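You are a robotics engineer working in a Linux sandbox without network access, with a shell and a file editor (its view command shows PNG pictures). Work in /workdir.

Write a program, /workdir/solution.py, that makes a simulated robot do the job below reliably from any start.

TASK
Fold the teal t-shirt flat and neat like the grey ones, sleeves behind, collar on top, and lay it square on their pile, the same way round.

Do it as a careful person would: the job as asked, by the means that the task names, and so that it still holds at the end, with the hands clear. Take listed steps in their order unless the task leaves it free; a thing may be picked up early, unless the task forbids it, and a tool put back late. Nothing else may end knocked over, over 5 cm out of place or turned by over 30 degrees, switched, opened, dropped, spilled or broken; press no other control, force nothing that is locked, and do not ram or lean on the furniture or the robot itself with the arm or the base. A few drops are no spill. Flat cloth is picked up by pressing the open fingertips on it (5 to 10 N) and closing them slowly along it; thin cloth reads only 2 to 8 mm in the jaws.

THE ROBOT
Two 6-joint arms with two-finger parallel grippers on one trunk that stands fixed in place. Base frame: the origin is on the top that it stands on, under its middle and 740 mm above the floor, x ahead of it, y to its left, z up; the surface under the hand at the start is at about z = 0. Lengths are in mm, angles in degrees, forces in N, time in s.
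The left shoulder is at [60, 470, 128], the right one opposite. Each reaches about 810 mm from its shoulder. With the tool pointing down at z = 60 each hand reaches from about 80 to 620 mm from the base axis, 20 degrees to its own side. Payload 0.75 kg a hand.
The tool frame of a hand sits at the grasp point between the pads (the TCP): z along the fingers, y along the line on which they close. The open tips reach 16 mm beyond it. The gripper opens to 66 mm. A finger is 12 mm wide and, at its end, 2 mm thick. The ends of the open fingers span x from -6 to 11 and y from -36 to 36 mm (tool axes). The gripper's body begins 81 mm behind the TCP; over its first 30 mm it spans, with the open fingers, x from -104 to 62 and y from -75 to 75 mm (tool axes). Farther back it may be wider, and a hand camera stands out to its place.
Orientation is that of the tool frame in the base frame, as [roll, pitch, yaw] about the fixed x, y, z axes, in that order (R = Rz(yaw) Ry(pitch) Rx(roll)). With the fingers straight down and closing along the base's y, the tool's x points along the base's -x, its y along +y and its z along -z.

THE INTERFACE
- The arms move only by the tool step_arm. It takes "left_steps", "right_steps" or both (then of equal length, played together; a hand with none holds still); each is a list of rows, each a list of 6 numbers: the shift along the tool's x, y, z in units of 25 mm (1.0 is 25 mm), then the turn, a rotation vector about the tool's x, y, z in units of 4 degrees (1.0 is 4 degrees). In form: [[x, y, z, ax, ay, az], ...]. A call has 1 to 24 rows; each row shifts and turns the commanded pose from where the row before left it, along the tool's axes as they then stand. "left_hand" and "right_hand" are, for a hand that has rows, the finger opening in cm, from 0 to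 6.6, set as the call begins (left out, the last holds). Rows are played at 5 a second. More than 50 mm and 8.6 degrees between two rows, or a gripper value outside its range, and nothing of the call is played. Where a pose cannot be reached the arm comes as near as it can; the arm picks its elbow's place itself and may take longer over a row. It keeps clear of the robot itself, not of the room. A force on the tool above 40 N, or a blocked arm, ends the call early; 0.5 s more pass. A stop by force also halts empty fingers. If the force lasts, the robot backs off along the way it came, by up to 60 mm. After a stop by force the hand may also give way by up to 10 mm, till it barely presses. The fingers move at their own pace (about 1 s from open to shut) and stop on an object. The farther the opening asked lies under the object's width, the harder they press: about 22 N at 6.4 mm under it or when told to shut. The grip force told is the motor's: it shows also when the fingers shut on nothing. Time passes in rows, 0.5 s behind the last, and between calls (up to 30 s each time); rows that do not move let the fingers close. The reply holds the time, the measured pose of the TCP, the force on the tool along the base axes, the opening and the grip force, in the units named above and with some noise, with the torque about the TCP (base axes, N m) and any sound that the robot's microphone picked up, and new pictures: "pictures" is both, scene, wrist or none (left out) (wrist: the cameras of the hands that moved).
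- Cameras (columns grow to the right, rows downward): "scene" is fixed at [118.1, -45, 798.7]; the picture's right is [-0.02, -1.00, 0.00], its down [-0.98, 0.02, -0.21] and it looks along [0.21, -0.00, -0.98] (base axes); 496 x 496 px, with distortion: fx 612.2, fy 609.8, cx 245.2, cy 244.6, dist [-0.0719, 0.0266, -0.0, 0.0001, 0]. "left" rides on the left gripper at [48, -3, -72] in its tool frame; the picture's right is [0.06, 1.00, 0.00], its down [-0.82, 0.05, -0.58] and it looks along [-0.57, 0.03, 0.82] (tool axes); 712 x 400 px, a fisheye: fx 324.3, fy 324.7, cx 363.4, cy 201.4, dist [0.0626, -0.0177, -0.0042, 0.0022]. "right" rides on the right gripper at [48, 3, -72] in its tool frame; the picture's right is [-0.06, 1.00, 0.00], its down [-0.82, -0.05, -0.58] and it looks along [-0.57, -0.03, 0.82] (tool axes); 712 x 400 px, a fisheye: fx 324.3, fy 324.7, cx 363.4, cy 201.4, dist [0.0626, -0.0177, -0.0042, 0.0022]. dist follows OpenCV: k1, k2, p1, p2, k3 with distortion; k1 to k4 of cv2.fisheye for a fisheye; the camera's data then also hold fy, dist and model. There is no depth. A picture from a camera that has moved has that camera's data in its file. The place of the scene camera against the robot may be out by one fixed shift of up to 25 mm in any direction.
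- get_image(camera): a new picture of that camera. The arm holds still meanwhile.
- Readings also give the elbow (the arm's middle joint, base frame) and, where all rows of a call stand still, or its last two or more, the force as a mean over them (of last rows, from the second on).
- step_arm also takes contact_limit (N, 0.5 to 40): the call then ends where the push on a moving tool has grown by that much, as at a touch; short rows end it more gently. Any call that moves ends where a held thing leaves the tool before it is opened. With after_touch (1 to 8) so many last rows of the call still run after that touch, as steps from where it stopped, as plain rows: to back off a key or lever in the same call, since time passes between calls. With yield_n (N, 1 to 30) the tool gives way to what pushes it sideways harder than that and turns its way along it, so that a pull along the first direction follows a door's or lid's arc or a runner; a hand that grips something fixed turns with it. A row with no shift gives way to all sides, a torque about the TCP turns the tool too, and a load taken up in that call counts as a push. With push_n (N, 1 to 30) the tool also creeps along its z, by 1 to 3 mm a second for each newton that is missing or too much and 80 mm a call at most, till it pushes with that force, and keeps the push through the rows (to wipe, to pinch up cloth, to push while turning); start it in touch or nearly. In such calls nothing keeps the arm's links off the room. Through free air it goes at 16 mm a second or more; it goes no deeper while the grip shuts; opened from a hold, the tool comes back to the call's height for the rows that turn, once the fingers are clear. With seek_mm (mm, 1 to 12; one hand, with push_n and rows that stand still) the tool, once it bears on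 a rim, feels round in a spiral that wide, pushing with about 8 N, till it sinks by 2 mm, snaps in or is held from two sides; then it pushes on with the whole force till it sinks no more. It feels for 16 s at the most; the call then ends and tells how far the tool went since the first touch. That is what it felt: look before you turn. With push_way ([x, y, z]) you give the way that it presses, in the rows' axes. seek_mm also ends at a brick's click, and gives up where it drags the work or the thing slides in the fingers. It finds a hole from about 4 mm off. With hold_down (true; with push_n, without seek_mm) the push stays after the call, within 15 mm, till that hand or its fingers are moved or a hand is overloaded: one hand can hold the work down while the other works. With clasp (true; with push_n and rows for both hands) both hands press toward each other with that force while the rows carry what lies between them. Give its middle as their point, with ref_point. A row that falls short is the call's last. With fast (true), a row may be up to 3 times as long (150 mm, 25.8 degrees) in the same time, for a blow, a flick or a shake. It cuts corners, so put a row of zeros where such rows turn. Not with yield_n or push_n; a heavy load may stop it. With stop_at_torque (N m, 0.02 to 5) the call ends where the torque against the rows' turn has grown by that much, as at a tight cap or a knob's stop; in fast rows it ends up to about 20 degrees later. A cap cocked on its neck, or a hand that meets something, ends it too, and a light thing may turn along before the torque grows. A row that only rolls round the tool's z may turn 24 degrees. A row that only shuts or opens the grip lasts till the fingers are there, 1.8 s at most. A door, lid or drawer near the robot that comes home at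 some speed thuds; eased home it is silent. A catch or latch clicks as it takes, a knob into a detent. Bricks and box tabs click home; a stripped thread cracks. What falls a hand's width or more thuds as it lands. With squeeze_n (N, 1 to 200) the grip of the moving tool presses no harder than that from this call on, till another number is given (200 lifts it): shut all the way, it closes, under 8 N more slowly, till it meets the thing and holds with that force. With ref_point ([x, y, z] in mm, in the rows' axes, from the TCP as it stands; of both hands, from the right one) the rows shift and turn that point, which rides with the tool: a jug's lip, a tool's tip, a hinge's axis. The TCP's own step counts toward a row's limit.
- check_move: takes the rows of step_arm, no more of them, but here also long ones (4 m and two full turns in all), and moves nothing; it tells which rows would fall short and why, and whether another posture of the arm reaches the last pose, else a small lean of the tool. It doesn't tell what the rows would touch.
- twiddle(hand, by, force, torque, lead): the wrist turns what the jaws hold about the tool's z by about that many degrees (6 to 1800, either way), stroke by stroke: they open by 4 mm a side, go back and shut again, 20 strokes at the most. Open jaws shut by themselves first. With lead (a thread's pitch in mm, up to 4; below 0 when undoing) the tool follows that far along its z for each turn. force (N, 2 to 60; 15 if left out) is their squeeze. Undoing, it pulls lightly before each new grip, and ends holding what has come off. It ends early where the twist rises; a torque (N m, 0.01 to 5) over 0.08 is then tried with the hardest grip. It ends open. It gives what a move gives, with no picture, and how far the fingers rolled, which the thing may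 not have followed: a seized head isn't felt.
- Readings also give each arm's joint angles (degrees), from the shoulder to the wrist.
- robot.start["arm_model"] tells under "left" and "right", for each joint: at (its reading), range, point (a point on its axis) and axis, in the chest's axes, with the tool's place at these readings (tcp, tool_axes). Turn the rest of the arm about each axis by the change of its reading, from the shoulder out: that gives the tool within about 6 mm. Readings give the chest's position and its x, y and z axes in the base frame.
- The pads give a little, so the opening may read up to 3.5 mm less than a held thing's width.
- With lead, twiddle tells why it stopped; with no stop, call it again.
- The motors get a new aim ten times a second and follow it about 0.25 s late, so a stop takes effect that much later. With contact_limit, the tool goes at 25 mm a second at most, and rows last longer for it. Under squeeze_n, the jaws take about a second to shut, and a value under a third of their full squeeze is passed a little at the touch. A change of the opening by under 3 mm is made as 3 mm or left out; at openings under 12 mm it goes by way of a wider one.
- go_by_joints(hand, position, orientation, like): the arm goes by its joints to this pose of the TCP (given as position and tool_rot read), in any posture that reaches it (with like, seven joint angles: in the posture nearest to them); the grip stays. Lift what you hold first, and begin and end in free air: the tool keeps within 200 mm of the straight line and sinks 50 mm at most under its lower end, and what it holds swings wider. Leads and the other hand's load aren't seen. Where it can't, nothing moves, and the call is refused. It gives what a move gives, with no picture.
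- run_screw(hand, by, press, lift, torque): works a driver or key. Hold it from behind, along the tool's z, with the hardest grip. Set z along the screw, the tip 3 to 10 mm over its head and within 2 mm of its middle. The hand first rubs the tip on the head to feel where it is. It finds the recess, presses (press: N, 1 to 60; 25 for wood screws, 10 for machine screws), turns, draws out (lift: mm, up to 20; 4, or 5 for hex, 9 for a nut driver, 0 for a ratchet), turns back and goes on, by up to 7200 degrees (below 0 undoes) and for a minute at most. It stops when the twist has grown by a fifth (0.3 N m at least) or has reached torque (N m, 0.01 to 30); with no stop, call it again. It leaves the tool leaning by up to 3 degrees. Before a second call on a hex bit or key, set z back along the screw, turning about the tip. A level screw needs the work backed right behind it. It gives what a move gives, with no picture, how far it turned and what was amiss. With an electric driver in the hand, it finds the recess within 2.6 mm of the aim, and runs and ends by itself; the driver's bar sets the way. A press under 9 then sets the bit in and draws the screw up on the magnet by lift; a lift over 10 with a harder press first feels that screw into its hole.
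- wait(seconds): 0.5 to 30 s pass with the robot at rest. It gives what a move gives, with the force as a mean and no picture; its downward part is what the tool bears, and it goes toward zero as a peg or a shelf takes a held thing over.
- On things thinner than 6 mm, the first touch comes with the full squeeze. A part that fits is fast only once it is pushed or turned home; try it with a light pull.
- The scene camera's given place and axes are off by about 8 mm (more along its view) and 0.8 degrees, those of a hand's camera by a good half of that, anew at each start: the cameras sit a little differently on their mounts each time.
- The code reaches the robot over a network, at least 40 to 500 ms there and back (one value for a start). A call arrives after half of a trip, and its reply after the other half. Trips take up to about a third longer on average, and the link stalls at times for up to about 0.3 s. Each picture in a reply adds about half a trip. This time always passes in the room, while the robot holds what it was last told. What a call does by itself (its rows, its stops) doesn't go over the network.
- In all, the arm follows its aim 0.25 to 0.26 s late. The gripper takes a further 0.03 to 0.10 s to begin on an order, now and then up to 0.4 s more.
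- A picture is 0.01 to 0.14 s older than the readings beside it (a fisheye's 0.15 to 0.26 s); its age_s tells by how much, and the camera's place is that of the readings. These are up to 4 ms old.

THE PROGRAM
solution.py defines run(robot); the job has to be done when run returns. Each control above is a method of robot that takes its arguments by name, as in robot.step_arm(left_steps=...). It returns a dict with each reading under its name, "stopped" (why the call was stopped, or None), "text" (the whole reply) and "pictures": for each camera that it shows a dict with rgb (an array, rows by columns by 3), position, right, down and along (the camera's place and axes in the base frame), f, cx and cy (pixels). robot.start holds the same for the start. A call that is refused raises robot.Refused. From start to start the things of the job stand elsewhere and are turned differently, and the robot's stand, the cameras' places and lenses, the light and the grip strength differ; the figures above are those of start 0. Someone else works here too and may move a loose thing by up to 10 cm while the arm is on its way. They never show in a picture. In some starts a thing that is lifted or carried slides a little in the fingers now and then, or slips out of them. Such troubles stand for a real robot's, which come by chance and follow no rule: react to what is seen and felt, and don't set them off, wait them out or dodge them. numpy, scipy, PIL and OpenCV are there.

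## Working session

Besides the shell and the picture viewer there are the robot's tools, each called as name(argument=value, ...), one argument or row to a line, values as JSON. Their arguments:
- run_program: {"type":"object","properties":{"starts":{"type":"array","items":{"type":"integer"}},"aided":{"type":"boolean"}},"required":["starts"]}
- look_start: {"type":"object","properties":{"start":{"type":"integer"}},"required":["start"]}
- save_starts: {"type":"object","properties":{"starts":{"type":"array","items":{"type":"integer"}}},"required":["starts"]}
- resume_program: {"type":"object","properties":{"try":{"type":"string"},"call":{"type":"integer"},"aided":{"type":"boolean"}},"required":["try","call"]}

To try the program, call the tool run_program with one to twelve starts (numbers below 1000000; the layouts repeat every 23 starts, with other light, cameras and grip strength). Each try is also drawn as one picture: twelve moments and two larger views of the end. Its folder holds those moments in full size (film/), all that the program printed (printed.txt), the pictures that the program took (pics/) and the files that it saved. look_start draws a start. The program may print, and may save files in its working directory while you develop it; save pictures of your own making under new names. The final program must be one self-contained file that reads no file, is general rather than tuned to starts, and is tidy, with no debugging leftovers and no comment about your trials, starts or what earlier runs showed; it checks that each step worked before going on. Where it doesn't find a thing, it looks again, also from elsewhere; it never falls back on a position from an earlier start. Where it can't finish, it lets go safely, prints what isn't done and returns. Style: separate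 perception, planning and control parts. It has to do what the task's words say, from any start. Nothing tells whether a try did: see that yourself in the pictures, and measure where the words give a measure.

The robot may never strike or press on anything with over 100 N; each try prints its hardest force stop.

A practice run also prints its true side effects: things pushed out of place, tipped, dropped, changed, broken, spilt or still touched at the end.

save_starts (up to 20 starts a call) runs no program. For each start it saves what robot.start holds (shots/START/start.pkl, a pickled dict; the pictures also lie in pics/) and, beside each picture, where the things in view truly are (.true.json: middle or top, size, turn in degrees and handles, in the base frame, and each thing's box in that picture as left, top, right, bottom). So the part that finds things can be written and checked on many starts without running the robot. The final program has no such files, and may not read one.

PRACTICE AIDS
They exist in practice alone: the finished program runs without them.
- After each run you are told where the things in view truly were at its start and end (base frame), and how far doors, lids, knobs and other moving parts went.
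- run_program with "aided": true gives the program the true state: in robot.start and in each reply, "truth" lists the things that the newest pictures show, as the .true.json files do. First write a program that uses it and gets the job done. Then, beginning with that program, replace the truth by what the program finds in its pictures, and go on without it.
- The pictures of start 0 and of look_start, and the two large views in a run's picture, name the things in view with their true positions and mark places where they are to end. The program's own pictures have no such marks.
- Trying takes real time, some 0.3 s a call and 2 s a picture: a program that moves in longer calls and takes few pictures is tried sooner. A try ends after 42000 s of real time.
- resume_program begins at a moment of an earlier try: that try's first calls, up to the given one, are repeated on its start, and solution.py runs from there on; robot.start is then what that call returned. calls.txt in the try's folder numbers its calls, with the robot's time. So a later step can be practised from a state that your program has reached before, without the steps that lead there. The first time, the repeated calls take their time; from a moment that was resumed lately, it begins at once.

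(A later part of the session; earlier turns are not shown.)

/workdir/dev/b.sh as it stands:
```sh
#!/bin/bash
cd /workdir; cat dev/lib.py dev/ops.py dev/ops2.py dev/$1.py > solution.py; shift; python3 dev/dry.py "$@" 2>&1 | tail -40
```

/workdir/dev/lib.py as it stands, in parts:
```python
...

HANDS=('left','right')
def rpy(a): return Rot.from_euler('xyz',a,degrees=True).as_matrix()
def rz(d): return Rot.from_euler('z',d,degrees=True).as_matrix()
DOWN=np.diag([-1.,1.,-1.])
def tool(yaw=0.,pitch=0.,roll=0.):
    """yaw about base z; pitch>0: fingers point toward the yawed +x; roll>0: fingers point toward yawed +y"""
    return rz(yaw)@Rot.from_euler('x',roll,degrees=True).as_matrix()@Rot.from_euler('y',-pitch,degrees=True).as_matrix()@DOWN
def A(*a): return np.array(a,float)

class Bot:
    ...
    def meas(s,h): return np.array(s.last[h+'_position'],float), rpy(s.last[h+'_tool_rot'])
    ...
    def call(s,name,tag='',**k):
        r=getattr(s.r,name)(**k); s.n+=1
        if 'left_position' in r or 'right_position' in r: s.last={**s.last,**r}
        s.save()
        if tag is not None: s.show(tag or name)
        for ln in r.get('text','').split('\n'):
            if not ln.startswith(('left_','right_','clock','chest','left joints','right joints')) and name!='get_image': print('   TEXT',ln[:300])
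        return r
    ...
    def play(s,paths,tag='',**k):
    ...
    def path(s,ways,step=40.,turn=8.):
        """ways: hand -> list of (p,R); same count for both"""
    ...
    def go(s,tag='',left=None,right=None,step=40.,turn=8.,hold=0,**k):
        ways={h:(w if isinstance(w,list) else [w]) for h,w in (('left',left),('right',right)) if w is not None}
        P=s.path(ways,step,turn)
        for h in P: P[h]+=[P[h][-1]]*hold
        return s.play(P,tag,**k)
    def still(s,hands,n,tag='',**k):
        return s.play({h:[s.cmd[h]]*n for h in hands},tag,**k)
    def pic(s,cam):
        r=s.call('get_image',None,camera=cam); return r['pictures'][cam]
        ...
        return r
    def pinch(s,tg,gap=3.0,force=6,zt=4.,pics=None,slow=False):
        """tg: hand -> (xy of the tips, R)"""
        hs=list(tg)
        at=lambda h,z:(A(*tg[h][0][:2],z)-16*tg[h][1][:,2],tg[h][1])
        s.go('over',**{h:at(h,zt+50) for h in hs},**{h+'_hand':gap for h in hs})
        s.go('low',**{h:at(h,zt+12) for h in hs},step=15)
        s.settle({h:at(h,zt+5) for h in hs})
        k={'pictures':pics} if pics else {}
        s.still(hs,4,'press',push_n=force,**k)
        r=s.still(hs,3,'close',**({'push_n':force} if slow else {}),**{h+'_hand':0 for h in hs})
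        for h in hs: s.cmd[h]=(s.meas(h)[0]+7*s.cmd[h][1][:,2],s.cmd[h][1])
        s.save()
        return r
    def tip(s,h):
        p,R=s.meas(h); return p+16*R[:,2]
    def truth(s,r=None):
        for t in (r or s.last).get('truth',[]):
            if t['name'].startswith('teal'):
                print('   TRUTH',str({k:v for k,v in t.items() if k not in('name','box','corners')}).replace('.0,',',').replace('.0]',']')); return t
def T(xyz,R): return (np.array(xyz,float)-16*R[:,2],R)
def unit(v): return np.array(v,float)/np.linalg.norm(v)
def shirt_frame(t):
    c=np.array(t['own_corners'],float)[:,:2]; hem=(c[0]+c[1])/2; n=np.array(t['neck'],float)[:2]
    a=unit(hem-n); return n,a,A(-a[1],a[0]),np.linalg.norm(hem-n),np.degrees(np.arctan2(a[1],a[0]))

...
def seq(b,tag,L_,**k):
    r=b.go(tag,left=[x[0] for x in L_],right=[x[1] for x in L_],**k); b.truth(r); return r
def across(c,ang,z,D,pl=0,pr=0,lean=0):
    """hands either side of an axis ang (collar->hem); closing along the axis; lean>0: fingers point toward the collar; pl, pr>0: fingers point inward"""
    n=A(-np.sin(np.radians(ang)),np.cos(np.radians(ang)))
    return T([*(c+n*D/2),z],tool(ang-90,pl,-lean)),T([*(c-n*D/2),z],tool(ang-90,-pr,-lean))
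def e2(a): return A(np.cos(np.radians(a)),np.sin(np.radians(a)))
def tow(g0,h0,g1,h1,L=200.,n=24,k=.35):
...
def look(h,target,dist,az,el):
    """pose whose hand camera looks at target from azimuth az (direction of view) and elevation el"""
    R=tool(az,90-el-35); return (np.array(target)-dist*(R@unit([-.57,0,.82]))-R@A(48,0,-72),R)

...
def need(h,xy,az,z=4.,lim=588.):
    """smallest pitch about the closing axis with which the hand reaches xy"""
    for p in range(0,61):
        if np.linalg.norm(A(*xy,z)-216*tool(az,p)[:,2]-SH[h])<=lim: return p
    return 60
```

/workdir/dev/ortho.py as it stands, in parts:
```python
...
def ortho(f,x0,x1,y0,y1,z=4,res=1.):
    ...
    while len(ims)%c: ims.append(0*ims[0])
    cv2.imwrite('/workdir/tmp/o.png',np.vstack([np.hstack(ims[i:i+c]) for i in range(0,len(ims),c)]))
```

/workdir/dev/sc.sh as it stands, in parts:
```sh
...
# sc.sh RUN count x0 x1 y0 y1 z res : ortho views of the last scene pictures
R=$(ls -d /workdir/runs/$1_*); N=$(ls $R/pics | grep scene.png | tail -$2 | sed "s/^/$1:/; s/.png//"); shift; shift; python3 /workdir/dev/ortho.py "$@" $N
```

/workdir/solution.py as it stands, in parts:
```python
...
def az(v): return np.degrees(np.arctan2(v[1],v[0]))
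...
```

View /workdir/tmp/a.png

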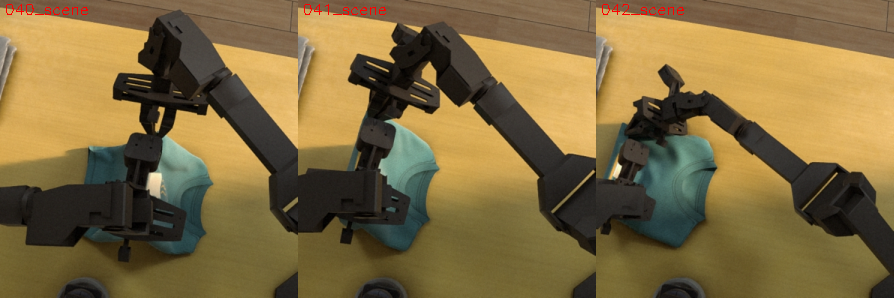

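```bash
cd /workdir; python3 - <<'E'
s=open('dev/lib.py').read()
s=s.replace("HANDS=('left','right')\n","""HANDS=('left','right')
import builtins,sys
_LOG=open('log.txt','w') if 'robot_link' in sys.argv[0] or sys.argv[0]=='solution.py' else sys.stdout
def print(*a,**k): k['flush']=True; builtins.print(*a,file=_LOG,**k)
""")
s=s.replace("def pinch(s,tg,gap=3.0,force=6,","def pinch(s,tg,gap=4.0,force=8,")
s=s.replace("""        r=s.still(hs,3,'close',**({'push_n':force} if slow else {}),**{h+'_hand':0 for h in hs})
        for h in hs: s.cmd[h]=(s.meas(h)[0]+7*s.cmd[h][1][:,2],s.cmd[h][1])""",
"""        r=s.play({h:[(s.cmd[h][0]+A(0,0,.1*(i+1)),s.cmd[h][1]) for i in range(6)] for h in hs},'close',**{h+'_hand':0 for h in hs})
        for h in hs: s.cmd[h]=(s.meas(h)[0]+12*s.cmd[h][1][:,2],s.cmd[h][1])""")
s=s.replace("s.still(hs,4,'press'","s.still(hs,5,'press'")
open('dev/lib.py','w').write(s)
E
cat > dev/ops2.py <<'E'
PK=dict(left=T([260,400,200],tool(-60)),right=T([220,-470,300],tool(45)))
def line(c,ang,z,D,pl=0,pr=0,lean=0,kr=1):
    """left at +D/2 along ang; pl>0, pr>0: fingers toward +ang; lean>0: fingers toward ang+90"""
    d=e2(ang)*D/2; c=A(*c)
    return T([*(c+d),z],tool(ang-180,-pl,-lean)),T([*(c-d),z],tool(ang,pr,lean*kr))
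def c1(b,t,X=160,Y=-100):
    n,a,l,L,yaw=shirt_frame(t)
    ps=n+a*32+l*104; ph=n+a*(L-22)+l*102
    D=np.linalg.norm(ph-ps); ang=az(ph-ps); c=(ps+ph)/2
    pl=need('left',ph,ang); pr=0
    P=lambda c,an,z,lean=0,p=pl:line(c,an,z,D,p,pr,lean,.4)
    L_,R_=P(c,ang,130)
    b.go('pre',left=[T([400,230,200],tool(-90)),L_],right=[T([250,-100,200],tool(0)),R_])
    b.pinch({'left':(ph,L_[1]),'right':(ps,R_[1])})
    D-=3
    seq(b,'lift',[P(c-l*15,ang,55)],step=30)
    seq(b,'lift',[P((330,c[1]-70),ang+20,220),P((350,Y),60,390,-15,0),P((450,Y),90,405,-35,-10),P((X+375,Y),90,405,-40,-10)],step=45,hold=1)
    seq(b,'lay',[P((X+325,Y),90,335,-40,-10),P((X+185,Y),90,180,-30),P((X+75,Y),90,72,-22,0),P((X+15,Y),90,20,-18,0),P((X,Y),90,12,-18,0)],step=28)
    b.still(HANDS,1,'open',left_hand=2.6,right_hand=2.6)
    return seq(b,'up',[P((X-10,Y),90,60,-10,0),(PK['left'],PK['right'])],step=48,pictures='scene')
def c2(b,n,yaw,L=483):
    a=e2(yaw); l=e2(yaw+90)
    ps=n+a*32-l*104; ph=n+a*(L-22)-l*102; D=np.linalg.norm(ph-ps); c=(ps+ph)/2
    P=lambda d,z,lean=0:line(c+l*d,yaw,z,D,0,0,lean)
    L_,R_=P(0,0)
    b.pinch({'left':(ph,L_[1]),'right':(ps,R_[1])}); D-=3
    seq(b,'lift',[P(25,45)],step=30)
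    seq(b,'lay',[P(100,115,15),P(170,190,25),P(160,160,30),P(90,90,35),P(20,22,35),P(0,12,35)],step=24)
    b.still(HANDS,1,'open',left_hand=2.6,right_hand=2.6)
    return seq(b,'up',[P(-25,55,35),(PK['left'],PK['right'])],step=48,pictures='scene')
def cross(n,yaw,u,z,lean=0,D=170,pn=0,pf=25):
    """left hand near, right hand far; lean>0: fingers toward the hem"""
    return across(n+e2(yaw)*u,yaw,z,D,pn,-pf,-lean)
def tuck(b,n,yaw,u=372,d=105,h=128):
    P=lambda u,z,lean=0:cross(n,yaw,u,z,lean)
    L_,R_=P(u,110); xy=lambda p:(p[0]+16*p[1][:,2])[:2]
    b.go('pre',left=L_,right=R_,step=48)
    b.pinch({'left':(xy(L_),L_[1]),'right':(xy(R_),R_[1])},zt=9)
    seq(b,'lift',[P(u-20,45)],step=30)
    seq(b,'lift',[P(u-d,h,-20)],step=25,pictures='both')
    seq(b,'lay',[P(u-d+15,h-28,-25),P(u-15,25,-20),P(u+3,14,-15)],step=20)
    b.still(HANDS,1,'open',left_hand=2.6,right_hand=2.6)
    return seq(b,'up',[P(u+20,70,-10),(PK['left'],PK['right'])],step=48,pictures='scene')
def half(b,n,yaw,way,u=238):
    P=lambda u,z,lean=0:cross(n,yaw,u,z,lean)
    L_,R_=P(u,110); xy=lambda p:(p[0]+16*p[1][:,2])[:2]
    b.go('pre',left=L_,right=R_,step=48)
    b.pinch({'left':(xy(L_),L_[1]),'right':(xy(R_),R_[1])},zt=9)
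    seq(b,'lift',[P(u+np.sign(way[0][0])*10,45)],step=30)
    seq(b,'lift',[P(u+a,z,ln) for a,z,ln in way[:2]],step=28,pictures='both')
    seq(b,'lay',[P(u+a,z,ln) for a,z,ln in way[2:]],step=24)
    b.still(HANDS,1,'open',left_hand=2.6,right_hand=2.6)
    return seq(b,'up',[P(u+way[-1][0]+5,80),(PK['left'],PK['right'])],step=48,pictures='scene')
E
cat > dev/e22.py <<'E'
def run(robot):
    b=Bot(robot); V=int(abs(robot.start['left_position'][0]*10))%4; print('VARIANT',V); builtins.print('variant',V)
    t=b.truth(c1(b,b.truth(robot.start))) or {'neck':[265,-345,0],'own_corners':[[447,138,0]]}
    n=A(*t['neck'][:2]); h=A(*t['own_corners'][0][:2]); yaw=az(h-n)+np.degrees(np.arctan2(182,483))
    t=b.truth(c2(b,n,yaw)) or t
    n=A(*t['neck'][:2]); yaw=az(np.mean(t['own_corners'][:2],0)[:2]-n) if len(t['own_corners'])>1 else 90
    if V<3:
        u=(372,372,385)[V]; tuck(b,n,yaw,u,d=(105,125,95)[V],h=(128,145,118)[V]); e=2*(u-238)+10
        half(b,n,yaw,[(60,115,0),(170,140,-15),(e-55,125,-15),(e-10,50,-15),(e,22,-15)])
    else:
        half(b,n,yaw,[(-40,150,0),(-20,220,-10),(110,205,-15),(220,120,-15),(275,45,-15),(285,22,-15)])
E
dev/b.sh e22 >/dev/null;  python3 dev/dry.py | grep -v TRUTH
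```

```text
VARIANT 2
variant 2
DRY n=24  l j5 18 j6 94 j7 -130..45 el 78 tilt 33 clear 154 pole 251 r j5 0 j6 92 j7 43..84 el 84 tilt 6 clear 218 pole 40
DRY n=2  l j5 16 j6 69 j7 -133..-132 el 48 tilt 23 clear 101 pole 315 r j5 0 j6 84 j7 84..84 el 54 tilt 0 clear 151 pole 40
DRY n=3  l j5 15 j6 70 j7 -134..-133 el 41 tilt 21 clear 69 pole 316 r j5 0 j6 81 j7 84..84 el 58 tilt 0 clear 113 pole 40
DRY n=1  l j5 15 j6 69 j7 -133..-133 el 40 tilt 21 clear 62 pole 316 r j5 0 j6 76 j7 84..84 el 58 tilt 0 clear 106 pole 40
DRY n=5  l j5 15 j6 69 j7 -133..-133 el 40 tilt 21 clear 62 pole 316 r j5 0 j6 76 j7 84..84 el 58 tilt 0 clear 106 pole 40
DRY n=6  l j5 15 j6 69 j7 -133..-133 el 40 tilt 21 clear 62 pole 316 r j5 0 j6 76 j7 84..84 el 58 tilt 0 clear 106 pole 40
DRY n=2  l j5 16 j6 71 j7 -133..-131 el 42 tilt 26 clear 88 pole 308 r j5 0 j6 82 j7 83..83 el 59 tilt 0 clear 135 pole 41
DRY n=22  l j5 25 j6 73 j7 -125..-42 el 54 tilt 62 clear 133 pole 268 r j5 9 j6 119 j7 -69..79 el 76 tilt 43 clear 197 pole 25
DRY n=22  l j5 35 j6 96 j7 -46..9 el 116 tilt 18 clear 92 pole 66 r j5 9 j6 100 j7 -69..-19 el 152 tilt 7 clear 111 pole 193
DRY n=1  l j5 23 j6 53 j7 9..9 el 116 tilt 18 clear 92 pole 66 r j5 9 j6 48 j7 -19..-19 el 152 tilt 7 clear 111 pole 193
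DRY n=10  l j5 17 j6 91 j7 -40..3 el 124 tilt 0 clear 123 pole 66 r j5 6 j6 113 j7 -45..-22 el 149 tilt 0 clear 137 pole 192
DRY n=9  l j5 0 j6 87 j7 -41..-34 el 117 tilt 0 clear 162 pole 272 r j5 0 j6 107 j7 -63..-44 el 117 tilt 0 clear 163 pole 365
DRY n=3  l j5 0 j6 70 j7 -41..-41 el 87 tilt 0 clear 124 pole 273 r j5 0 j6 60 j7 -63..-63 el 117 tilt 0 clear 125 pole 365
DRY n=2  l j5 0 j6 65 j7 -41..-41 el 87 tilt 0 clear 106 pole 275 r j5 0 j6 53 j7 -63..-63 el 118 tilt 0 clear 106 pole 365
DRY n=5  l j5 0 j6 63 j7 -41..-41 el 87 tilt 0 clear 106 pole 277 r j5 0 j6 51 j7 -63..-63 el 118 tilt 0 clear 106 pole 365
DRY n=6  l j5 0 j6 63 j7 -41..-41 el 87 tilt 0 clear 106 pole 277 r j5 0 j6 51 j7 -63..-63 el 118 tilt 0 clear 106 pole 365
DRY n=2  l j5 0 j6 69 j7 -40..-39 el 87 tilt 0 clear 130 pole 253 r j5 0 j6 59 j7 -62..-61 el 119 tilt 0 clear 130 pole 341
DRY n=23  l j5 25 j6 103 j7 -51..-31 el 87 tilt 35 clear 60 pole 162 r j5 16 j6 104 j7 -73..-54 el 119 tilt 35 clear 60 pole 270
DRY n=1  l j5 22 j6 103 j7 -51..-51 el 54 tilt 35 clear 60 pole 303 r j5 11 j6 92 j7 -73..-73 el 91 tilt 35 clear 60 pole 397
DRY n=10  l j5 23 j6 113 j7 -49..-40 el 117 tilt 0 clear 82 pole 315 r j5 11 j6 113 j7 -72..-45 el 106 tilt 0 clear 82 pole 398
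DRY n=12  l j5 0 j6 90 j7 -28..74 el 117 tilt 0 clear 219 pole 93 r j5 24 j6 107 j7 -28..71 el 107 tilt 26 clear 181 pole 161
DRY n=2  l j5 0 j6 75 j7 74..74 el 88 tilt 0 clear 168 pole 98 r j5 24 j6 77 j7 72..74 el 54 tilt 25 clear 133 pole 161
DRY n=3  l j5 0 j6 69 j7 74..74 el 92 tilt 0 clear 130 pole 98 r j5 25 j6 73 j7 74..76 el 58 tilt 25 clear 95 pole 162
DRY n=2  l j5 0 j6 63 j7 74..74 el 93 tilt 0 clear 111 pole 98 r j5 25 j6 68 j7 77..77 el 59 tilt 25 clear 76 pole 162
DRY n=5  l j5 0 j6 61 j7 74..74 el 93 tilt 0 clear 111 pole 98 r j5 25 j6 67 j7 77..77 el 59 tilt 25 clear 76 pole 162
DRY n=6  l j5 0 j6 62 j7 74..74 el 93 tilt 0 clear 111 pole 98 r j5 25 j6 67 j7 77..77 el 59 tilt 25 clear 76 pole 162
DRY n=2  l j5 0 j6 70 j7 75..75 el 89 tilt 0 clear 133 pole 101 r j5 25 j6 68 j7 76..77 el 65 tilt 25 clear 97 pole 163
DRY n=5  l j5 6 j6 69 j7 73..75 el 83 tilt 20 clear 163 pole 103 r j5 31 j6 93 j7 64..74 el 64 tilt 32 clear 127 pole 164
DRY n=8  l j5 10 j6 54 j7 66..71 el 107 tilt 15 clear 100 pole 93 r j5 32 j6 98 j7 63..71 el 56 tilt 29 clear 67 pole 143
DRY n=1  l j5 7 j6 42 j7 68..68 el 107 tilt 15 clear 100 pole 93 r j5 29 j6 87 j7 71..71 el 38 tilt 29 clear 67 pole 143
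DRY n=16  l j5 5 j6 91 j7 -41..70 el 119 tilt 0 clear 132 pole 93 r j5 29 j6 113 j7 -45..75 el 109 tilt 0 clear 100 pole 140
DRY n=12  l j5 0 j6 90 j7 -23..78 el 116 tilt 14 clear 196 pole 89 r j5 25 j6 107 j7 -30..72 el 112 tilt 25 clear 183 pole 209
DRY n=2  l j5 0 j6 84 j7 78..78 el 44 tilt 7 clear 158 pole 89 r j5 27 j6 58 j7 74..76 el 100 tilt 25 clear 132 pole 209
DRY n=3  l j5 0 j6 87 j7 78..78 el 38 tilt 3 clear 126 pole 90 r j5 30 j6 53 j7 77..80 el 103 tilt 25 clear 94 pole 209
DRY n=2  l j5 0 j6 85 j7 78..78 el 38 tilt 2 clear 108 pole 90 r j5 31 j6 48 j7 81..81 el 103 tilt 25 clear 76 pole 211
DRY n=5  l j5 0 j6 84 j7 78..78 el 38 tilt 2 clear 108 pole 90 r j5 31 j6 46 j7 81..81 el 103 tilt 25 clear 76 pole 213
DRY n=6  l j5 0 j6 84 j7 78..78 el 38 tilt 2 clear 108 pole 90 r j5 31 j6 46 j7 81..81 el 103 tilt 25 clear 76 pole 213
DRY n=2  l j5 0 j6 88 j7 78..78 el 39 tilt 2 clear 131 pole 90 r j5 29 j6 53 j7 78..79 el 101 tilt 25 clear 97 pole 205
DRY n=9  l j5 5 j6 93 j7 69..78 el 99 tilt 15 clear 169 pole 92 r j5 35 j6 85 j7 68..83 el 94 tilt 38 clear 135 pole 128
DRY n=10  l j5 12 j6 62 j7 53..68 el 138 tilt 15 clear 108 pole 98 r j5 54 j6 69 j7 87..116 el 52 tilt 56 clear 6 pole 98
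DRY n=1  l j5 12 j6 38 j7 53..53 el 138 tilt 15 clear 108 pole 166 r j5 54 j6 47 j7 116..116 el 38 tilt 56 clear 6 pole 98
DRY n=24  l j5 9 j6 90 j7 -33..66 el 135 tilt 0 clear 122 pole 149 r j5 53 j6 108 j7 -27..115 el 106 tilt 2 clear 16 pole 100
DRY n=1  l j5 0 j6 91 j7 -41..-41 el 117 tilt 0 clear 309 pole 367 r j5 0 j6 113 j7 -45..-45 el 101 tilt 0 clear 408 pole 408
```

```bash
cd /workdir; python3 - <<'E'
s=open('dev/ops2.py').read()
s=s.replace('''def cross(n,yaw,u,z,lean=0,D=170,pn=0,pf=25):
    """left hand near, right hand far; lean>0: fingers toward the hem"""
    return across(n+e2(yaw)*u,yaw,z,D,pn,-pf,-lean)''','''def cross(n,yaw,u,z,lean=0,D=168,pf=0,kr=1):
    """left hand near, right hand far; lean>0: fingers toward the hem"""
    c=n+e2(yaw)*u; m=e2(yaw+90)*D/2
    return T([*(c+m),z],tool(yaw-90,pf+12,lean)),T([*(c-m),z],tool(yaw-90,pf,lean*kr))''')
s=s.replace('''    P=lambda u,z,lean=0:cross(n,yaw,u,z,lean)
    L_,R_=P(u,110); xy=lambda p:(p[0]+16*p[1][:,2])[:2]
    b.go('pre',left=L_,right=R_,step=48)
    b.pinch({'left':(xy(L_),L_[1]),'right':(xy(R_),R_[1])},zt=9)
    seq(b,'lift',[P(u-20''','''    pf=need('right',n+e2(yaw)*u-e2(yaw+90)*84,yaw-90,9)
    P=lambda u,z,lean=0:cross(n,yaw,u,z,lean,pf=pf)
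    L_,R_=P(u,80); xy=lambda p:(p[0]+16*p[1][:,2])[:2]
    b.go('pre',left=L_,right=R_,step=48)
    b.pinch({'left':(xy(L_),L_[1]),'right':(xy(R_),R_[1])},zt=9)
    seq(b,'lift',[P(u-20''')
s=s.replace('''def half(b,n,yaw,way,u=238):
    P=lambda u,z,lean=0:cross(n,yaw,u,z,lean)
    L_,R_=P(u,110)''','''def half(b,n,yaw,way,u=238):
    P=lambda u,z,lean=0:cross(n,yaw,u,z,lean,kr=0)
    L_,R_=P(u,80)''')
i=s.rindex("    b.still(HANDS,1,'open'")
s=s[:i]+'''    b.still(['right'],1,'open',right_hand=2.6)
    p,R=b.cmd['right']
    r=b.go('up',right=[(p+A(0,-10,60),R),look('right',[380,280,30],480,75,32)],step=48,pictures='both'); b.truth(r)
def carry(b,yaw,pile,z,k=.3):
    g=b.tip('left')[:2]; g1=A(*pile[:2])+A(112,84)
    P=tow(g,yaw+37,g1,37,k=k); print(P.round())
    way=[T([p[0],p[1],min(z,30+18*i)],tool(p[2]-127,0,-15)) for i,p in enumerate(P)]
    for i in range(20,25): way[i]=T([*P[i][:2],np.interp(i,[19,24],[z,68])],way[i][1])
    for i in range(0,24,8):
        b.truth(b.go('tow',left=way[i+1:i+9],step=30,pictures='scene')); b.truth(b.call('get_image',None,camera='right'))
    b.still(['left'],1,'open',left_hand=2.6)
    b.truth(b.go('up',left=[T([*(g1+A(10,0)),120],tool(-90)),T([pile[0]-100,pile[1],330],tool(0,-18))],left_hand=2.6,pictures='wrist')); b.pic('right')
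    b.truth(b.go('up',left=T([pile[0]-20,pile[1]-100,330],tool(90,-18)),left_hand=6.6,pictures='wrist'))
'''
open('dev/ops2.py','w').write(s)
s=open('dev/lib.py').read()
s=s.replace("""        for t in (r or s.last).get('truth',[]):
""","""        for t in (r or s.last).get('truth',[]):
            if 'grey' in t['name']: print('   GREY',t['centre'],t['yaw'])
        for t in (r or s.last).get('truth',[]):
""")
open('dev/lib.py','w').write(s)
E
cat > dev/e22.py <<'E'
def run(robot):
    b=Bot(robot); V=int(abs(robot.start['left_position'][0]*10))%4; print('VARIANT',V); builtins.print('variant',V)
    pile=([t['centre'] for t in robot.start['truth'] if 'grey' in t['name'] and t['centre'][2]>20]+[[430,408,31]])[0]
    t=b.truth(c1(b,b.truth(robot.start))) or {'neck':[265,-343,0],'own_corners':[[447,140,0]]}
    n=A(*t['neck'][:2]); h=A(*t['own_corners'][0][:2]); yaw=az(h-n)+np.degrees(np.arctan2(182,483))
    t=b.truth(c2(b,n,yaw)) or t
    n=A(*t['neck'][:2]); yaw=az(np.mean(t['own_corners'][:2],0)[:2]-n) if len(t['own_corners'])>1 else 90
    if V<3:
        u=(372,372,360)[V]; tuck(b,n,yaw,u,d=(105,120,95)[V],h=(128,145,135)[V]); e=2*(u-238)+10
        half(b,n,yaw,[(50,110,0),(e-110,135,-15),(e-55,115,-15),(e-10,50,-15),(e,22,-15)])
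    else:
        half(b,n,yaw,[(-40,150,0),(-20,220,-10),(110,205,-15),(210,120,-15),(265,45,-15),(275,22,-15)])
    carry(b,yaw,pile,(80,110,140,110)[V])
E
dev/b.sh e22 >/dev/null;  python3 dev/dry.py | grep -v -E "TRUTH|GREY" | tail -62; python3 - <<'E'
import pickle
for s in range(26): print(s,int(abs(pickle.load(open(f'/workdir/shots/{s}/start.pkl','rb'))['left_position'][0]*10))%4,end=' | ')
E
```

```text
DRY n=9  l j5 0 j6 87 j7 -41..-35 el 117 tilt 0 clear 162 pole 272 r j5 0 j6 107 j7 -63..-44 el 117 tilt 0 clear 163 pole 364
DRY n=3  l j5 0 j6 70 j7 -41..-41 el 87 tilt 0 clear 124 pole 273 r j5 0 j6 60 j7 -63..-63 el 117 tilt 0 clear 125 pole 364
DRY n=2  l j5 0 j6 64 j7 -41..-41 el 87 tilt 0 clear 106 pole 275 r j5 0 j6 53 j7 -63..-63 el 118 tilt 0 clear 106 pole 364
DRY n=5  l j5 0 j6 63 j7 -41..-41 el 87 tilt 0 clear 106 pole 277 r j5 0 j6 51 j7 -63..-63 el 118 tilt 0 clear 106 pole 364
DRY n=6  l j5 0 j6 63 j7 -41..-41 el 87 tilt 0 clear 106 pole 277 r j5 0 j6 51 j7 -63..-63 el 118 tilt 0 clear 106 pole 364
DRY n=2  l j5 0 j6 69 j7 -40..-39 el 88 tilt 0 clear 130 pole 254 r j5 0 j6 59 j7 -62..-60 el 119 tilt 0 clear 130 pole 340
DRY n=23  l j5 25 j6 103 j7 -51..-31 el 87 tilt 35 clear 60 pole 162 r j5 16 j6 104 j7 -73..-54 el 119 tilt 35 clear 60 pole 269
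DRY n=1  l j5 22 j6 103 j7 -51..-51 el 55 tilt 35 clear 60 pole 304 r j5 12 j6 92 j7 -73..-73 el 91 tilt 35 clear 60 pole 396
DRY n=10  l j5 23 j6 113 j7 -50..-40 el 117 tilt 0 clear 82 pole 316 r j5 11 j6 113 j7 -72..-45 el 106 tilt 0 clear 82 pole 397
DRY n=12  l j5 12 j6 88 j7 -27..84 el 119 tilt 12 clear 174 pole 72 r j5 0 j6 109 j7 -28..59 el 105 tilt 3 clear 183 pole 219
DRY n=1  l j5 13 j6 70 j7 85..85 el 85 tilt 12 clear 153 pole 72 r j5 0 j6 90 j7 59..59 el 40 tilt 1 clear 167 pole 227
DRY n=3  l j5 13 j6 68 j7 85..86 el 88 tilt 12 clear 115 pole 72 r j5 0 j6 88 j7 59..59 el 46 tilt 0 clear 130 pole 226
DRY n=2  l j5 14 j6 62 j7 87..87 el 90 tilt 12 clear 96 pole 72 r j5 0 j6 83 j7 59..59 el 48 tilt 0 clear 111 pole 226
DRY n=5  l j5 14 j6 61 j7 87..87 el 90 tilt 12 clear 96 pole 72 r j5 0 j6 82 j7 59..59 el 48 tilt 0 clear 111 pole 226
DRY n=6  l j5 14 j6 61 j7 87..87 el 90 tilt 12 clear 96 pole 72 r j5 0 j6 82 j7 59..59 el 48 tilt 0 clear 111 pole 226
DRY n=2  l j5 13 j6 70 j7 85..86 el 85 tilt 12 clear 118 pole 67 r j5 0 j6 84 j7 58..59 el 52 tilt 0 clear 133 pole 230
DRY n=5  l j5 12 j6 69 j7 85..86 el 79 tilt 23 clear 151 pole 66 r j5 11 j6 103 j7 57..58 el 51 tilt 15 clear 166 pole 232
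DRY n=9  l j5 14 j6 56 j7 87..91 el 105 tilt 19 clear 86 pole 69 r j5 13 j6 104 j7 59..63 el 49 tilt 8 clear 108 pole 207
DRY n=1  l j5 14 j6 41 j7 90..90 el 105 tilt 19 clear 86 pole 78 r j5 7 j6 92 j7 63..63 el 36 tilt 8 clear 108 pole 207
DRY n=15  l j5 13 j6 91 j7 -40..88 el 121 tilt 0 clear 118 pole 74 r j5 6 j6 113 j7 -45..63 el 105 tilt 0 clear 141 pole 207
DRY n=12  l j5 13 j6 88 j7 -23..84 el 118 tilt 15 clear 163 pole 53 r j5 0 j6 108 j7 -30..52 el 108 tilt 0 clear 189 pole 250
DRY n=1  l j5 12 j6 85 j7 84..84 el 41 tilt 13 clear 146 pole 54 r j5 0 j6 73 j7 52..52 el 83 tilt 0 clear 168 pole 264
DRY n=3  l j5 12 j6 87 j7 83..84 el 40 tilt 12 clear 115 pole 54 r j5 0 j6 71 j7 52..52 el 86 tilt 0 clear 130 pole 264
DRY n=2  l j5 12 j6 85 j7 83..84 el 39 tilt 12 clear 96 pole 55 r j5 0 j6 65 j7 52..52 el 87 tilt 0 clear 111 pole 264
DRY n=5  l j5 12 j6 84 j7 84..84 el 39 tilt 12 clear 96 pole 56 r j5 0 j6 64 j7 52..52 el 87 tilt 0 clear 111 pole 264
DRY n=6  l j5 12 j6 84 j7 84..84 el 39 tilt 12 clear 96 pole 56 r j5 0 j6 64 j7 52..52 el 87 tilt 0 clear 111 pole 264
DRY n=2  l j5 12 j6 88 j7 83..83 el 40 tilt 12 clear 118 pole 55 r j5 0 j6 71 j7 52..52 el 85 tilt 0 clear 133 pole 263
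DRY n=7  l j5 12 j6 89 j7 82..84 el 97 tilt 19 clear 160 pole 57 r j5 0 j6 92 j7 53..60 el 76 tilt 17 clear 176 pole 219
DRY n=9  l j5 14 j6 58 j7 84..87 el 132 tilt 19 clear 94 pole 73 r j5 0 j6 73 j7 61..65 el 50 tilt 27 clear 77 pole 188
DRY n=1  r j5 0 j6 60 j7 65..65 el 36 tilt 27 clear 77 pole 188
DRY n=12  r j5 7 j6 72 j7 -17..65 el 75 tilt 23 clear 103 pole 179
[[179. 149. 127.]
 [188. 169. 122.]
 [198. 189. 116.]
 [209. 208. 111.]
 [221. 227. 106.]
 [233. 246. 102.]
 [244. 265.  97.]
 [256. 284.  93.]
 [269. 303.  90.]
 [281. 321.  87.]
 [293. 340.  83.]
 [306. 358.  81.]
 [319. 376.  78.]
 [333. 393.  75.]
 [348. 410.  72.]
 [363. 426.  70.]
 [379. 442.  67.]
 [396. 456.  64.]
 [415. 468.  61.]
 [434. 479.  58.]
 [454. 488.  55.]
 [476. 494.  51.]
 [498. 497.  47.]
 [520. 496.  42.]
 [542. 492.  37.]]
DRY n=9  l j5 15 j6 79 j7 -13..66 el 131 tilt 15 clear 114 pole 131
DRY n=8  l j5 14 j6 91 j7 -61..-21 el 118 tilt 15 clear 226 pole 355
DRY n=8  l j5 6 j6 99 j7 -92..-65 el 96 tilt 15 clear 154 pole 409
DRY n=1  l j5 1 j6 99 j7 -92..-92 el 56 tilt 15 clear 154 pole 409
DRY n=14  l j5 4 j6 118 j7 -93..12 el 74 tilt 6 clear 192 pole 408
DRY n=12  l j5 18 j6 118 j7 20..112 el 72 tilt 18 clear 402 pole 404
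0 0 | 1 3 | 2 2 | 3 3 | 4 3 | 5 0 | 6 1 | 7 0 | 8 1 | 9 1 | 10 2 | 11 3 | 12 0 | 13 2 | 14 3 | 15 0 | 16 2 | 17 0 | 18 3 | 19 3 | 20 1 | 21 0 | 22 2 | 23 1 | 24 3 | 25 3 | 
```

run_program(
  starts=[0,7,23,9,13,2,3,4],
  aided=true,
)

```text
start 0: the program ran to its end; ended at 115 s after 52 calls; force stops 0; side effects: none; picture: runs/031_start0/film.png
truly, at the start (base frame, mm): teal t-shirt middle [317.0, -9.0, 2.0], its own corners (two of the hem, then the upper outer ends) [[592.0, -167.0, 2.0], [559.0, 196.0, 3.0], [166.0, 253.0, 3.0], [216.0, -294.0, 3.0]], the middle of its top edge [94.0, -29.0, 2.0], 100% lying open; folded grey t-shirt middle [430.0, 408.0, 31.0], turned 91.0 degrees; folded grey t-shirt middle [422.0, 403.0, 10.0], turned 89.0 degrees
truly, at the end (base frame, mm): teal t-shirt middle [417.0, 416.0, 51.0], its own corners (two of the hem, then the upper outer ends) [[285.0, 367.0, 42.0], [302.0, 488.0, 47.0], [376.0, 405.0, 48.0], [395.0, 466.0, 58.0]], the middle of its top edge [313.0, 465.0, 48.0], 30% lying open; folded grey t-shirt middle [430.0, 408.0, 31.0], turned 91.0 degrees; folded grey t-shirt middle [422.0, 403.0, 10.0], turned 89.0 degrees
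variant 0

start 7: the program ran to its end; ended at 123 s after 52 calls; force stops 0; side effects: none; picture: runs/031_start7/film.png
truly, at the start (base frame, mm): teal t-shirt middle [329.0, -67.0, 2.0], its own corners (two of the hem, then the upper outer ends) [[609.0, -216.0, 2.0], [564.0, 146.0, 3.0], [169.0, 190.0, 3.0], [237.0, -355.0, 3.0]], the middle of its top edge [107.0, -95.0, 2.0], 100% lying open; folded grey t-shirt middle [430.0, 408.0, 31.0], turned 91.0 degrees; folded grey t-shirt middle [422.0, 403.0, 10.0], turned 89.0 degrees
truly, at the end (base frame, mm): teal t-shirt middle [408.0, 439.0, 51.0], its own corners (two of the hem, then the upper outer ends) [[279.0, 352.0, 5.0], [374.0, 514.0, 58.0], [368.0, 460.0, 47.0], [348.0, 473.0, 48.0]], the middle of its top edge [312.0, 489.0, 35.0], 29% lying open; folded grey t-shirt middle [443.0, 417.0, 31.0], turned 85.0 degrees; folded grey t-shirt middle [425.0, 408.0, 10.0], turned 87.0 degrees
variant 0

start 23: the program ran to its end; ended at 115 s after 52 calls; force stops 0; side effects: none; picture: runs/031_start23/film.png
truly, at the start (base frame, mm): teal t-shirt middle [317.0, -9.0, 2.0], its own corners (two of the hem, then the upper outer ends) [[592.0, -167.0, 2.0], [559.0, 196.0, 3.0], [166.0, 253.0, 3.0], [216.0, -294.0, 3.0]], the middle of its top edge [94.0, -29.0, 2.0], 100% lying open; folded grey t-shirt middle [430.0, 408.0, 31.0], turned 91.0 degrees; folded grey t-shirt middle [422.0, 403.0, 10.0], turned 89.0 degrees
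truly, at the end (base frame, mm): teal t-shirt middle [411.0, 413.0, 55.0], its own corners (two of the hem, then the upper outer ends) [[344.0, 371.0, 60.0], [336.0, 471.0, 64.0], [357.0, 419.0, 48.0], [382.0, 460.0, 59.0]], the middle of its top edge [302.0, 445.0, 46.0], 28% lying open; folded grey t-shirt middle [432.0, 409.0, 31.0], turned 91.0 degrees; folded grey t-shirt middle [422.0, 403.0, 10.0], turned 89.0 degrees
variant 1

start 9: the program ran to its end; ended at 122 s after 52 calls; force stops 0; side effects: none; picture: runs/031_start9/film.png
truly, at the start (base frame, mm): teal t-shirt middle [307.0, -28.0, 2.0], its own corners (two of the hem, then the upper outer ends) [[571.0, -204.0, 2.0], [562.0, 161.0, 3.0], [173.0, 243.0, 3.0], [187.0, -306.0, 3.0]], the middle of its top edge [83.0, -34.0, 2.0], 100% lying open; folded grey t-shirt middle [430.0, 458.0, 31.0], turned 91.0 degrees; folded grey t-shirt middle [422.0, 453.0, 10.0], turned 89.0 degrees
truly, at the end (base frame, mm): teal t-shirt middle [416.0, 490.0, 52.0], its own corners (two of the hem, then the upper outer ends) [[312.0, 455.0, 56.0], [355.0, 552.0, 50.0], [363.0, 519.0, 55.0], [390.0, 534.0, 63.0]], the middle of its top edge [317.0, 539.0, 44.0], 29% lying open; folded grey t-shirt middle [437.0, 461.0, 31.0], turned 87.0 degrees; folded grey t-shirt middle [423.0, 454.0, 10.0], turned 88.0 degrees
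variant 1

start 13: the program ran to its end; ended at 117 s after 52 calls; force stops 0; side effects: none; picture: runs/031_start13/film.png
truly, at the start (base frame, mm): teal t-shirt middle [319.0, -33.0, 2.0], its own corners (two of the hem, then the upper outer ends) [[577.0, -217.0, 2.0], [580.0, 147.0, 3.0], [194.0, 242.0, 3.0], [190.0, -306.0, 3.0]], the middle of its top edge [95.0, -31.0, 2.0], 100% lying open; folded grey t-shirt middle [430.0, 408.0, 31.0], turned 91.0 degrees; folded grey t-shirt middle [422.0, 403.0, 10.0], turned 89.0 degrees
truly, at the end (base frame, mm): teal t-shirt middle [417.0, 424.0, 55.0], its own corners (two of the hem, then the upper outer ends) [[362.0, 372.0, 56.0], [366.0, 499.0, 58.0], [359.0, 420.0, 47.0], [377.0, 474.0, 60.0]], the middle of its top edge [318.0, 472.0, 49.0], 28% lying open; folded grey t-shirt middle [432.0, 409.0, 31.0], turned 90.0 degrees; folded grey t-shirt middle [422.0, 403.0, 10.0], turned 89.0 degrees
variant 2

start 2: the program ran to its end; ended at 116 s after 52 calls; force stops 0; side effects: none; picture: runs/031_start2/film.png
truly, at the start (base frame, mm): teal t-shirt middle [300.0, -49.0, 2.0], its own corners (two of the hem, then the upper outer ends) [[602.0, -146.0, 2.0], [495.0, 202.0, 3.0], [98.0, 176.0, 2.0], [260.0, -348.0, 3.0]], the middle of its top edge [86.0, -115.0, 2.0], 100% lying open; folded grey t-shirt middle [430.0, 408.0, 31.0], turned 91.0 degrees; folded grey t-shirt middle [422.0, 403.0, 10.0], turned 89.0 degrees
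truly, at the end (base frame, mm): teal t-shirt middle [423.0, 430.0, 56.0], its own corners (two of the hem, then the upper outer ends) [[338.0, 372.0, 54.0], [382.0, 475.0, 61.0], [377.0, 428.0, 53.0], [395.0, 482.0, 72.0]], the middle of its top edge [325.0, 473.0, 46.0], 28% lying open; folded grey t-shirt middle [431.0, 408.0, 31.0], turned 91.0 degrees; folded grey t-shirt middle [422.0, 403.0, 10.0], turned 89.0 degrees
variant 2

start 3: the program ran to its end; ended at 104 s after 41 calls; force stops 0; side effects: none; picture: runs/031_start3/film.png
truly, at the start (base frame, mm): teal t-shirt middle [334.0, -75.0, 2.0], its own corners (two of the hem, then the upper outer ends) [[620.0, -213.0, 2.0], [561.0, 147.0, 3.0], [165.0, 176.0, 3.0], [253.0, -366.0, 3.0]], the middle of its top edge [113.0, -111.0, 2.0], 100% lying open; folded grey t-shirt middle [430.0, 408.0, 31.0], turned 91.0 degrees; folded grey t-shirt middle [422.0, 403.0, 10.0], turned 89.0 degrees
truly, at the end (base frame, mm): teal t-shirt middle [427.0, 407.0, 50.0], its own corners (two of the hem, then the upper outer ends) [[306.0, 264.0, 4.0], [324.0, 480.0, 54.0], [374.0, 413.0, 47.0], [339.0, 376.0, 47.0]], the middle of its top edge [312.0, 440.0, 47.0], 33% lying open; folded grey t-shirt middle [430.0, 408.0, 31.0], turned 91.0 degrees; folded grey t-shirt middle [422.0, 403.0, 10.0], turned 89.0 degrees
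variant 3

start 4: the program ran to its end; ended at 105 s after 41 calls; force stops 0; side effects: none; picture: runs/031_start4/film.png
truly, at the start (base frame, mm): teal t-shirt middle [327.0, -57.0, 2.0], its own corners (two of the hem, then the upper outer ends) [[592.0, -232.0, 2.0], [581.0, 132.0, 3.0], [193.0, 213.0, 3.0], [208.0, -335.0, 3.0]], the middle of its top edge [103.0, -64.0, 2.0], 100% lying open; folded grey t-shirt middle [430.0, 408.0, 31.0], turned 91.0 degrees; folded grey t-shirt middle [422.0, 403.0, 10.0], turned 89.0 degrees
truly, at the end (base frame, mm): teal t-shirt middle [412.0, 428.0, 52.0], its own corners (two of the hem, then the upper outer ends) [[302.0, 389.0, 40.0], [330.0, 499.0, 51.0], [330.0, 479.0, 56.0], [344.0, 442.0, 48.0]], the middle of its top edge [303.0, 448.0, 32.0], 30% lying open; folded grey t-shirt middle [431.0, 408.0, 31.0], turned 91.0 degrees; folded grey t-shirt middle [422.0, 403.0, 10.0], turned 89.0 degrees
variant 3
```

```bash
cd /workdir; ls runs/031_start0/pics | grep png | tr '\n' ' '; echo; ls runs/031_start3/pics | grep png | tr '\n' ' '; ls runs/031_start0; cat > dev/grid.py <<'E'
"""grid.py RUN cam idx,idx.. x0 x1 y0 y1 z res : ortho views, one column a start, idx = n-th picture of that camera (negative from the end)"""
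import sys,glob,numpy as np,cv2
sys.path.insert(0,'/workdir/dev'); from ortho import ortho
run,cam,idx=sys.argv[1:4]; a=[float(v) for v in sys.argv[4:10]]; ims=[]
D=sorted(glob.glob(f'/workdir/runs/{run}_start*'),key=lambda s:int(s.split('start')[1]))
if len(sys.argv)>10: D=[d for d in D if d.split('start')[1] in sys.argv[10].split(',')]
for i in idx.split(','):
    for d in D:
        F=sorted(glob.glob(f'{d}/pics/*_{cam}.png'))
        try: o=ortho(F[int(i)],*a)
        except IndexError: o=0*ortho(F[0],*a)
        cv2.putText(o,d.split('start')[1],(o.shape[1]-50,o.shape[0]-5),0,.55,(0,255,255),2); ims.append(o)
c=max(1,min(1600//ims[0].shape[1],len(D)))
if c<len(D): c=int(np.ceil(len(D)/np.ceil(len(D)/c)))
while len(ims)%c: ims.append(0*ims[0])
cv2.imwrite('/workdir/tmp/o.png',np.vstack([np.hstack(ims[i:i+c]) for i in range(0,len(ims),c)]))
E
python3 dev/grid.py 031 scene 1,2 100 560 -400 200 4 1.5
```

```text
000_left.png 000_right.png 000_scene.png 015_scene.png 026_scene.png 036_left.png 036_right.png 036_scene.png 039_scene.png 049_left.png 049_right.png 049_scene.png 052_right.png 052_scene.png 053_scene.png 054_right.png 055_scene.png 056_right.png 057_scene.png 058_right.png 060_left.png 061_right.png 062_left.png 
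000_left.png 000_right.png 000_scene.png 016_scene.png 028_scene.png 038_left.png 038_right.png 038_scene.png 042_right.png 042_scene.png 043_scene.png 044_right.png 045_scene.png 046_right.png 047_scene.png 048_right.png 050_left.png 052_right.png 053_left.png calls.txt
cmds.pkl
film
film.png
log.txt
pics
printed.txt
solution.py
```

View /workdir/tmp/o.png

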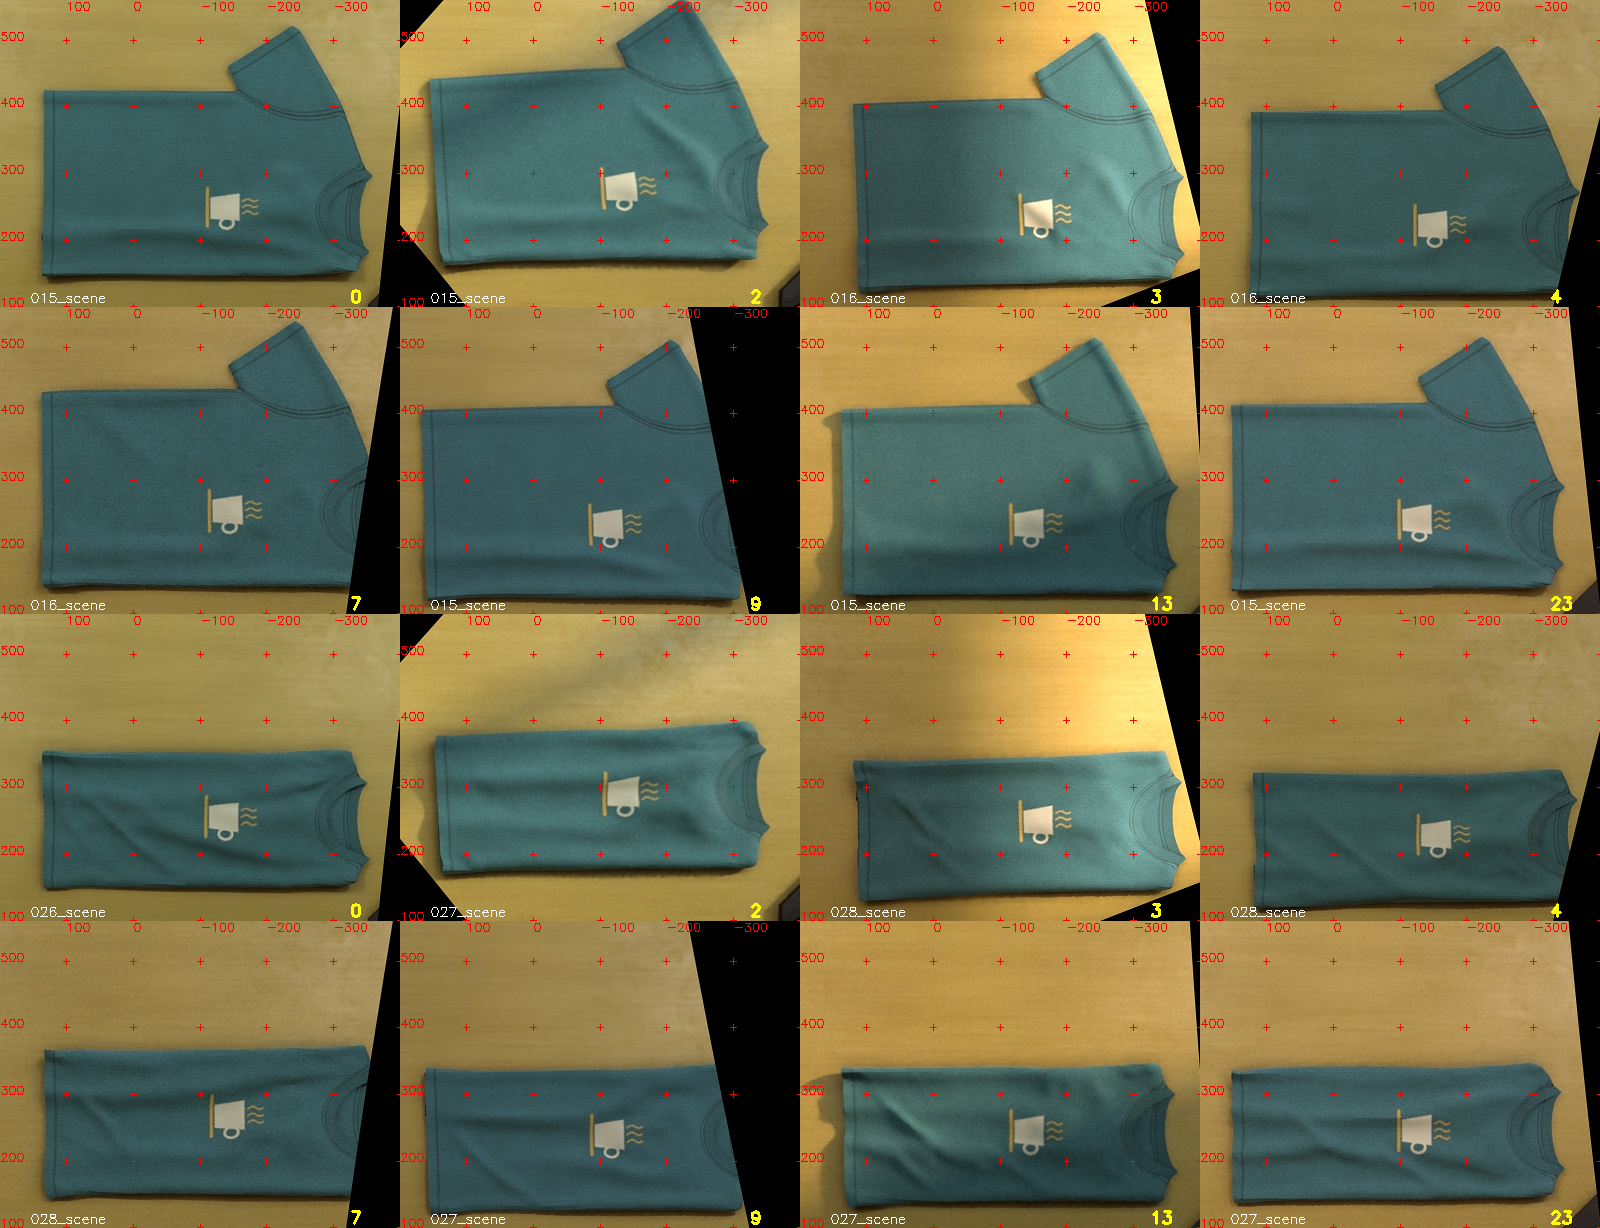

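```bash
cd /workdir; python3 dev/grid.py 031 scene 4,6 100 460 -400 260 4 1.25 0,2,7,9,13,23; cp tmp/o.png tmp/o1.png; python3 dev/grid.py 031 left -2,-1 230 630 210 610 55 1.0; grep -h -A0 TRUTH runs/031_start0/log.txt | cut -c10-200 | tail -14
```

```text
{'centre': [252, 189, 22], 'top_z': 105, 'own_corners': [[239, 67, 15], [122, 141, 8], [232, 151, 8], [196, 199, 18]], 'lies_open': 0.28, 'neck': [157, 120, 6]}

{'centre': [313, 319, 32], 'top_z': 103, 'own_corners': [[238, 218, 16], [182, 341, 10], [285, 295, 11], [276, 355, 23]], 'lies_open': 0.28, 'neck': [201, 314, 7]}

{'centre': [313, 319, 32], 'top_z': 103, 'own_corners': [[238, 218, 16], [182, 341, 10], [285, 295, 11], [276, 355, 23]], 'lies_open': 0.28, 'neck': [201, 314, 7]}

{'centre': [417, 416, 52], 'top_z': 86, 'own_corners': [[285, 366, 41], [302, 488, 47], [376, 405, 48], [395, 465, 58]], 'lies_open': 0.3, 'neck': [313, 465, 48]}

{'centre': [417, 416, 52], 'top_z': 86, 'own_corners': [[285, 367, 42], [303, 488, 48], [376, 405, 48], [395, 466, 58]], 'lies_open': 0.3, 'neck': [313, 465, 48]}

{'centre': [417, 416, 51], 'top_z': 75, 'own_corners': [[285, 367, 42], [302, 488, 47], [376, 405, 48], [395, 466, 58]], 'lies_open': 0.3, 'neck': [313, 465, 48]}

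{'centre': [417, 416, 51], 'top_z': 75, 'own_corners': [[285, 367, 42], [302, 488, 47], [376, 405, 48], [395, 466, 58]], 'lies_open': 0.3, 'neck': [313, 465, 48]}
```

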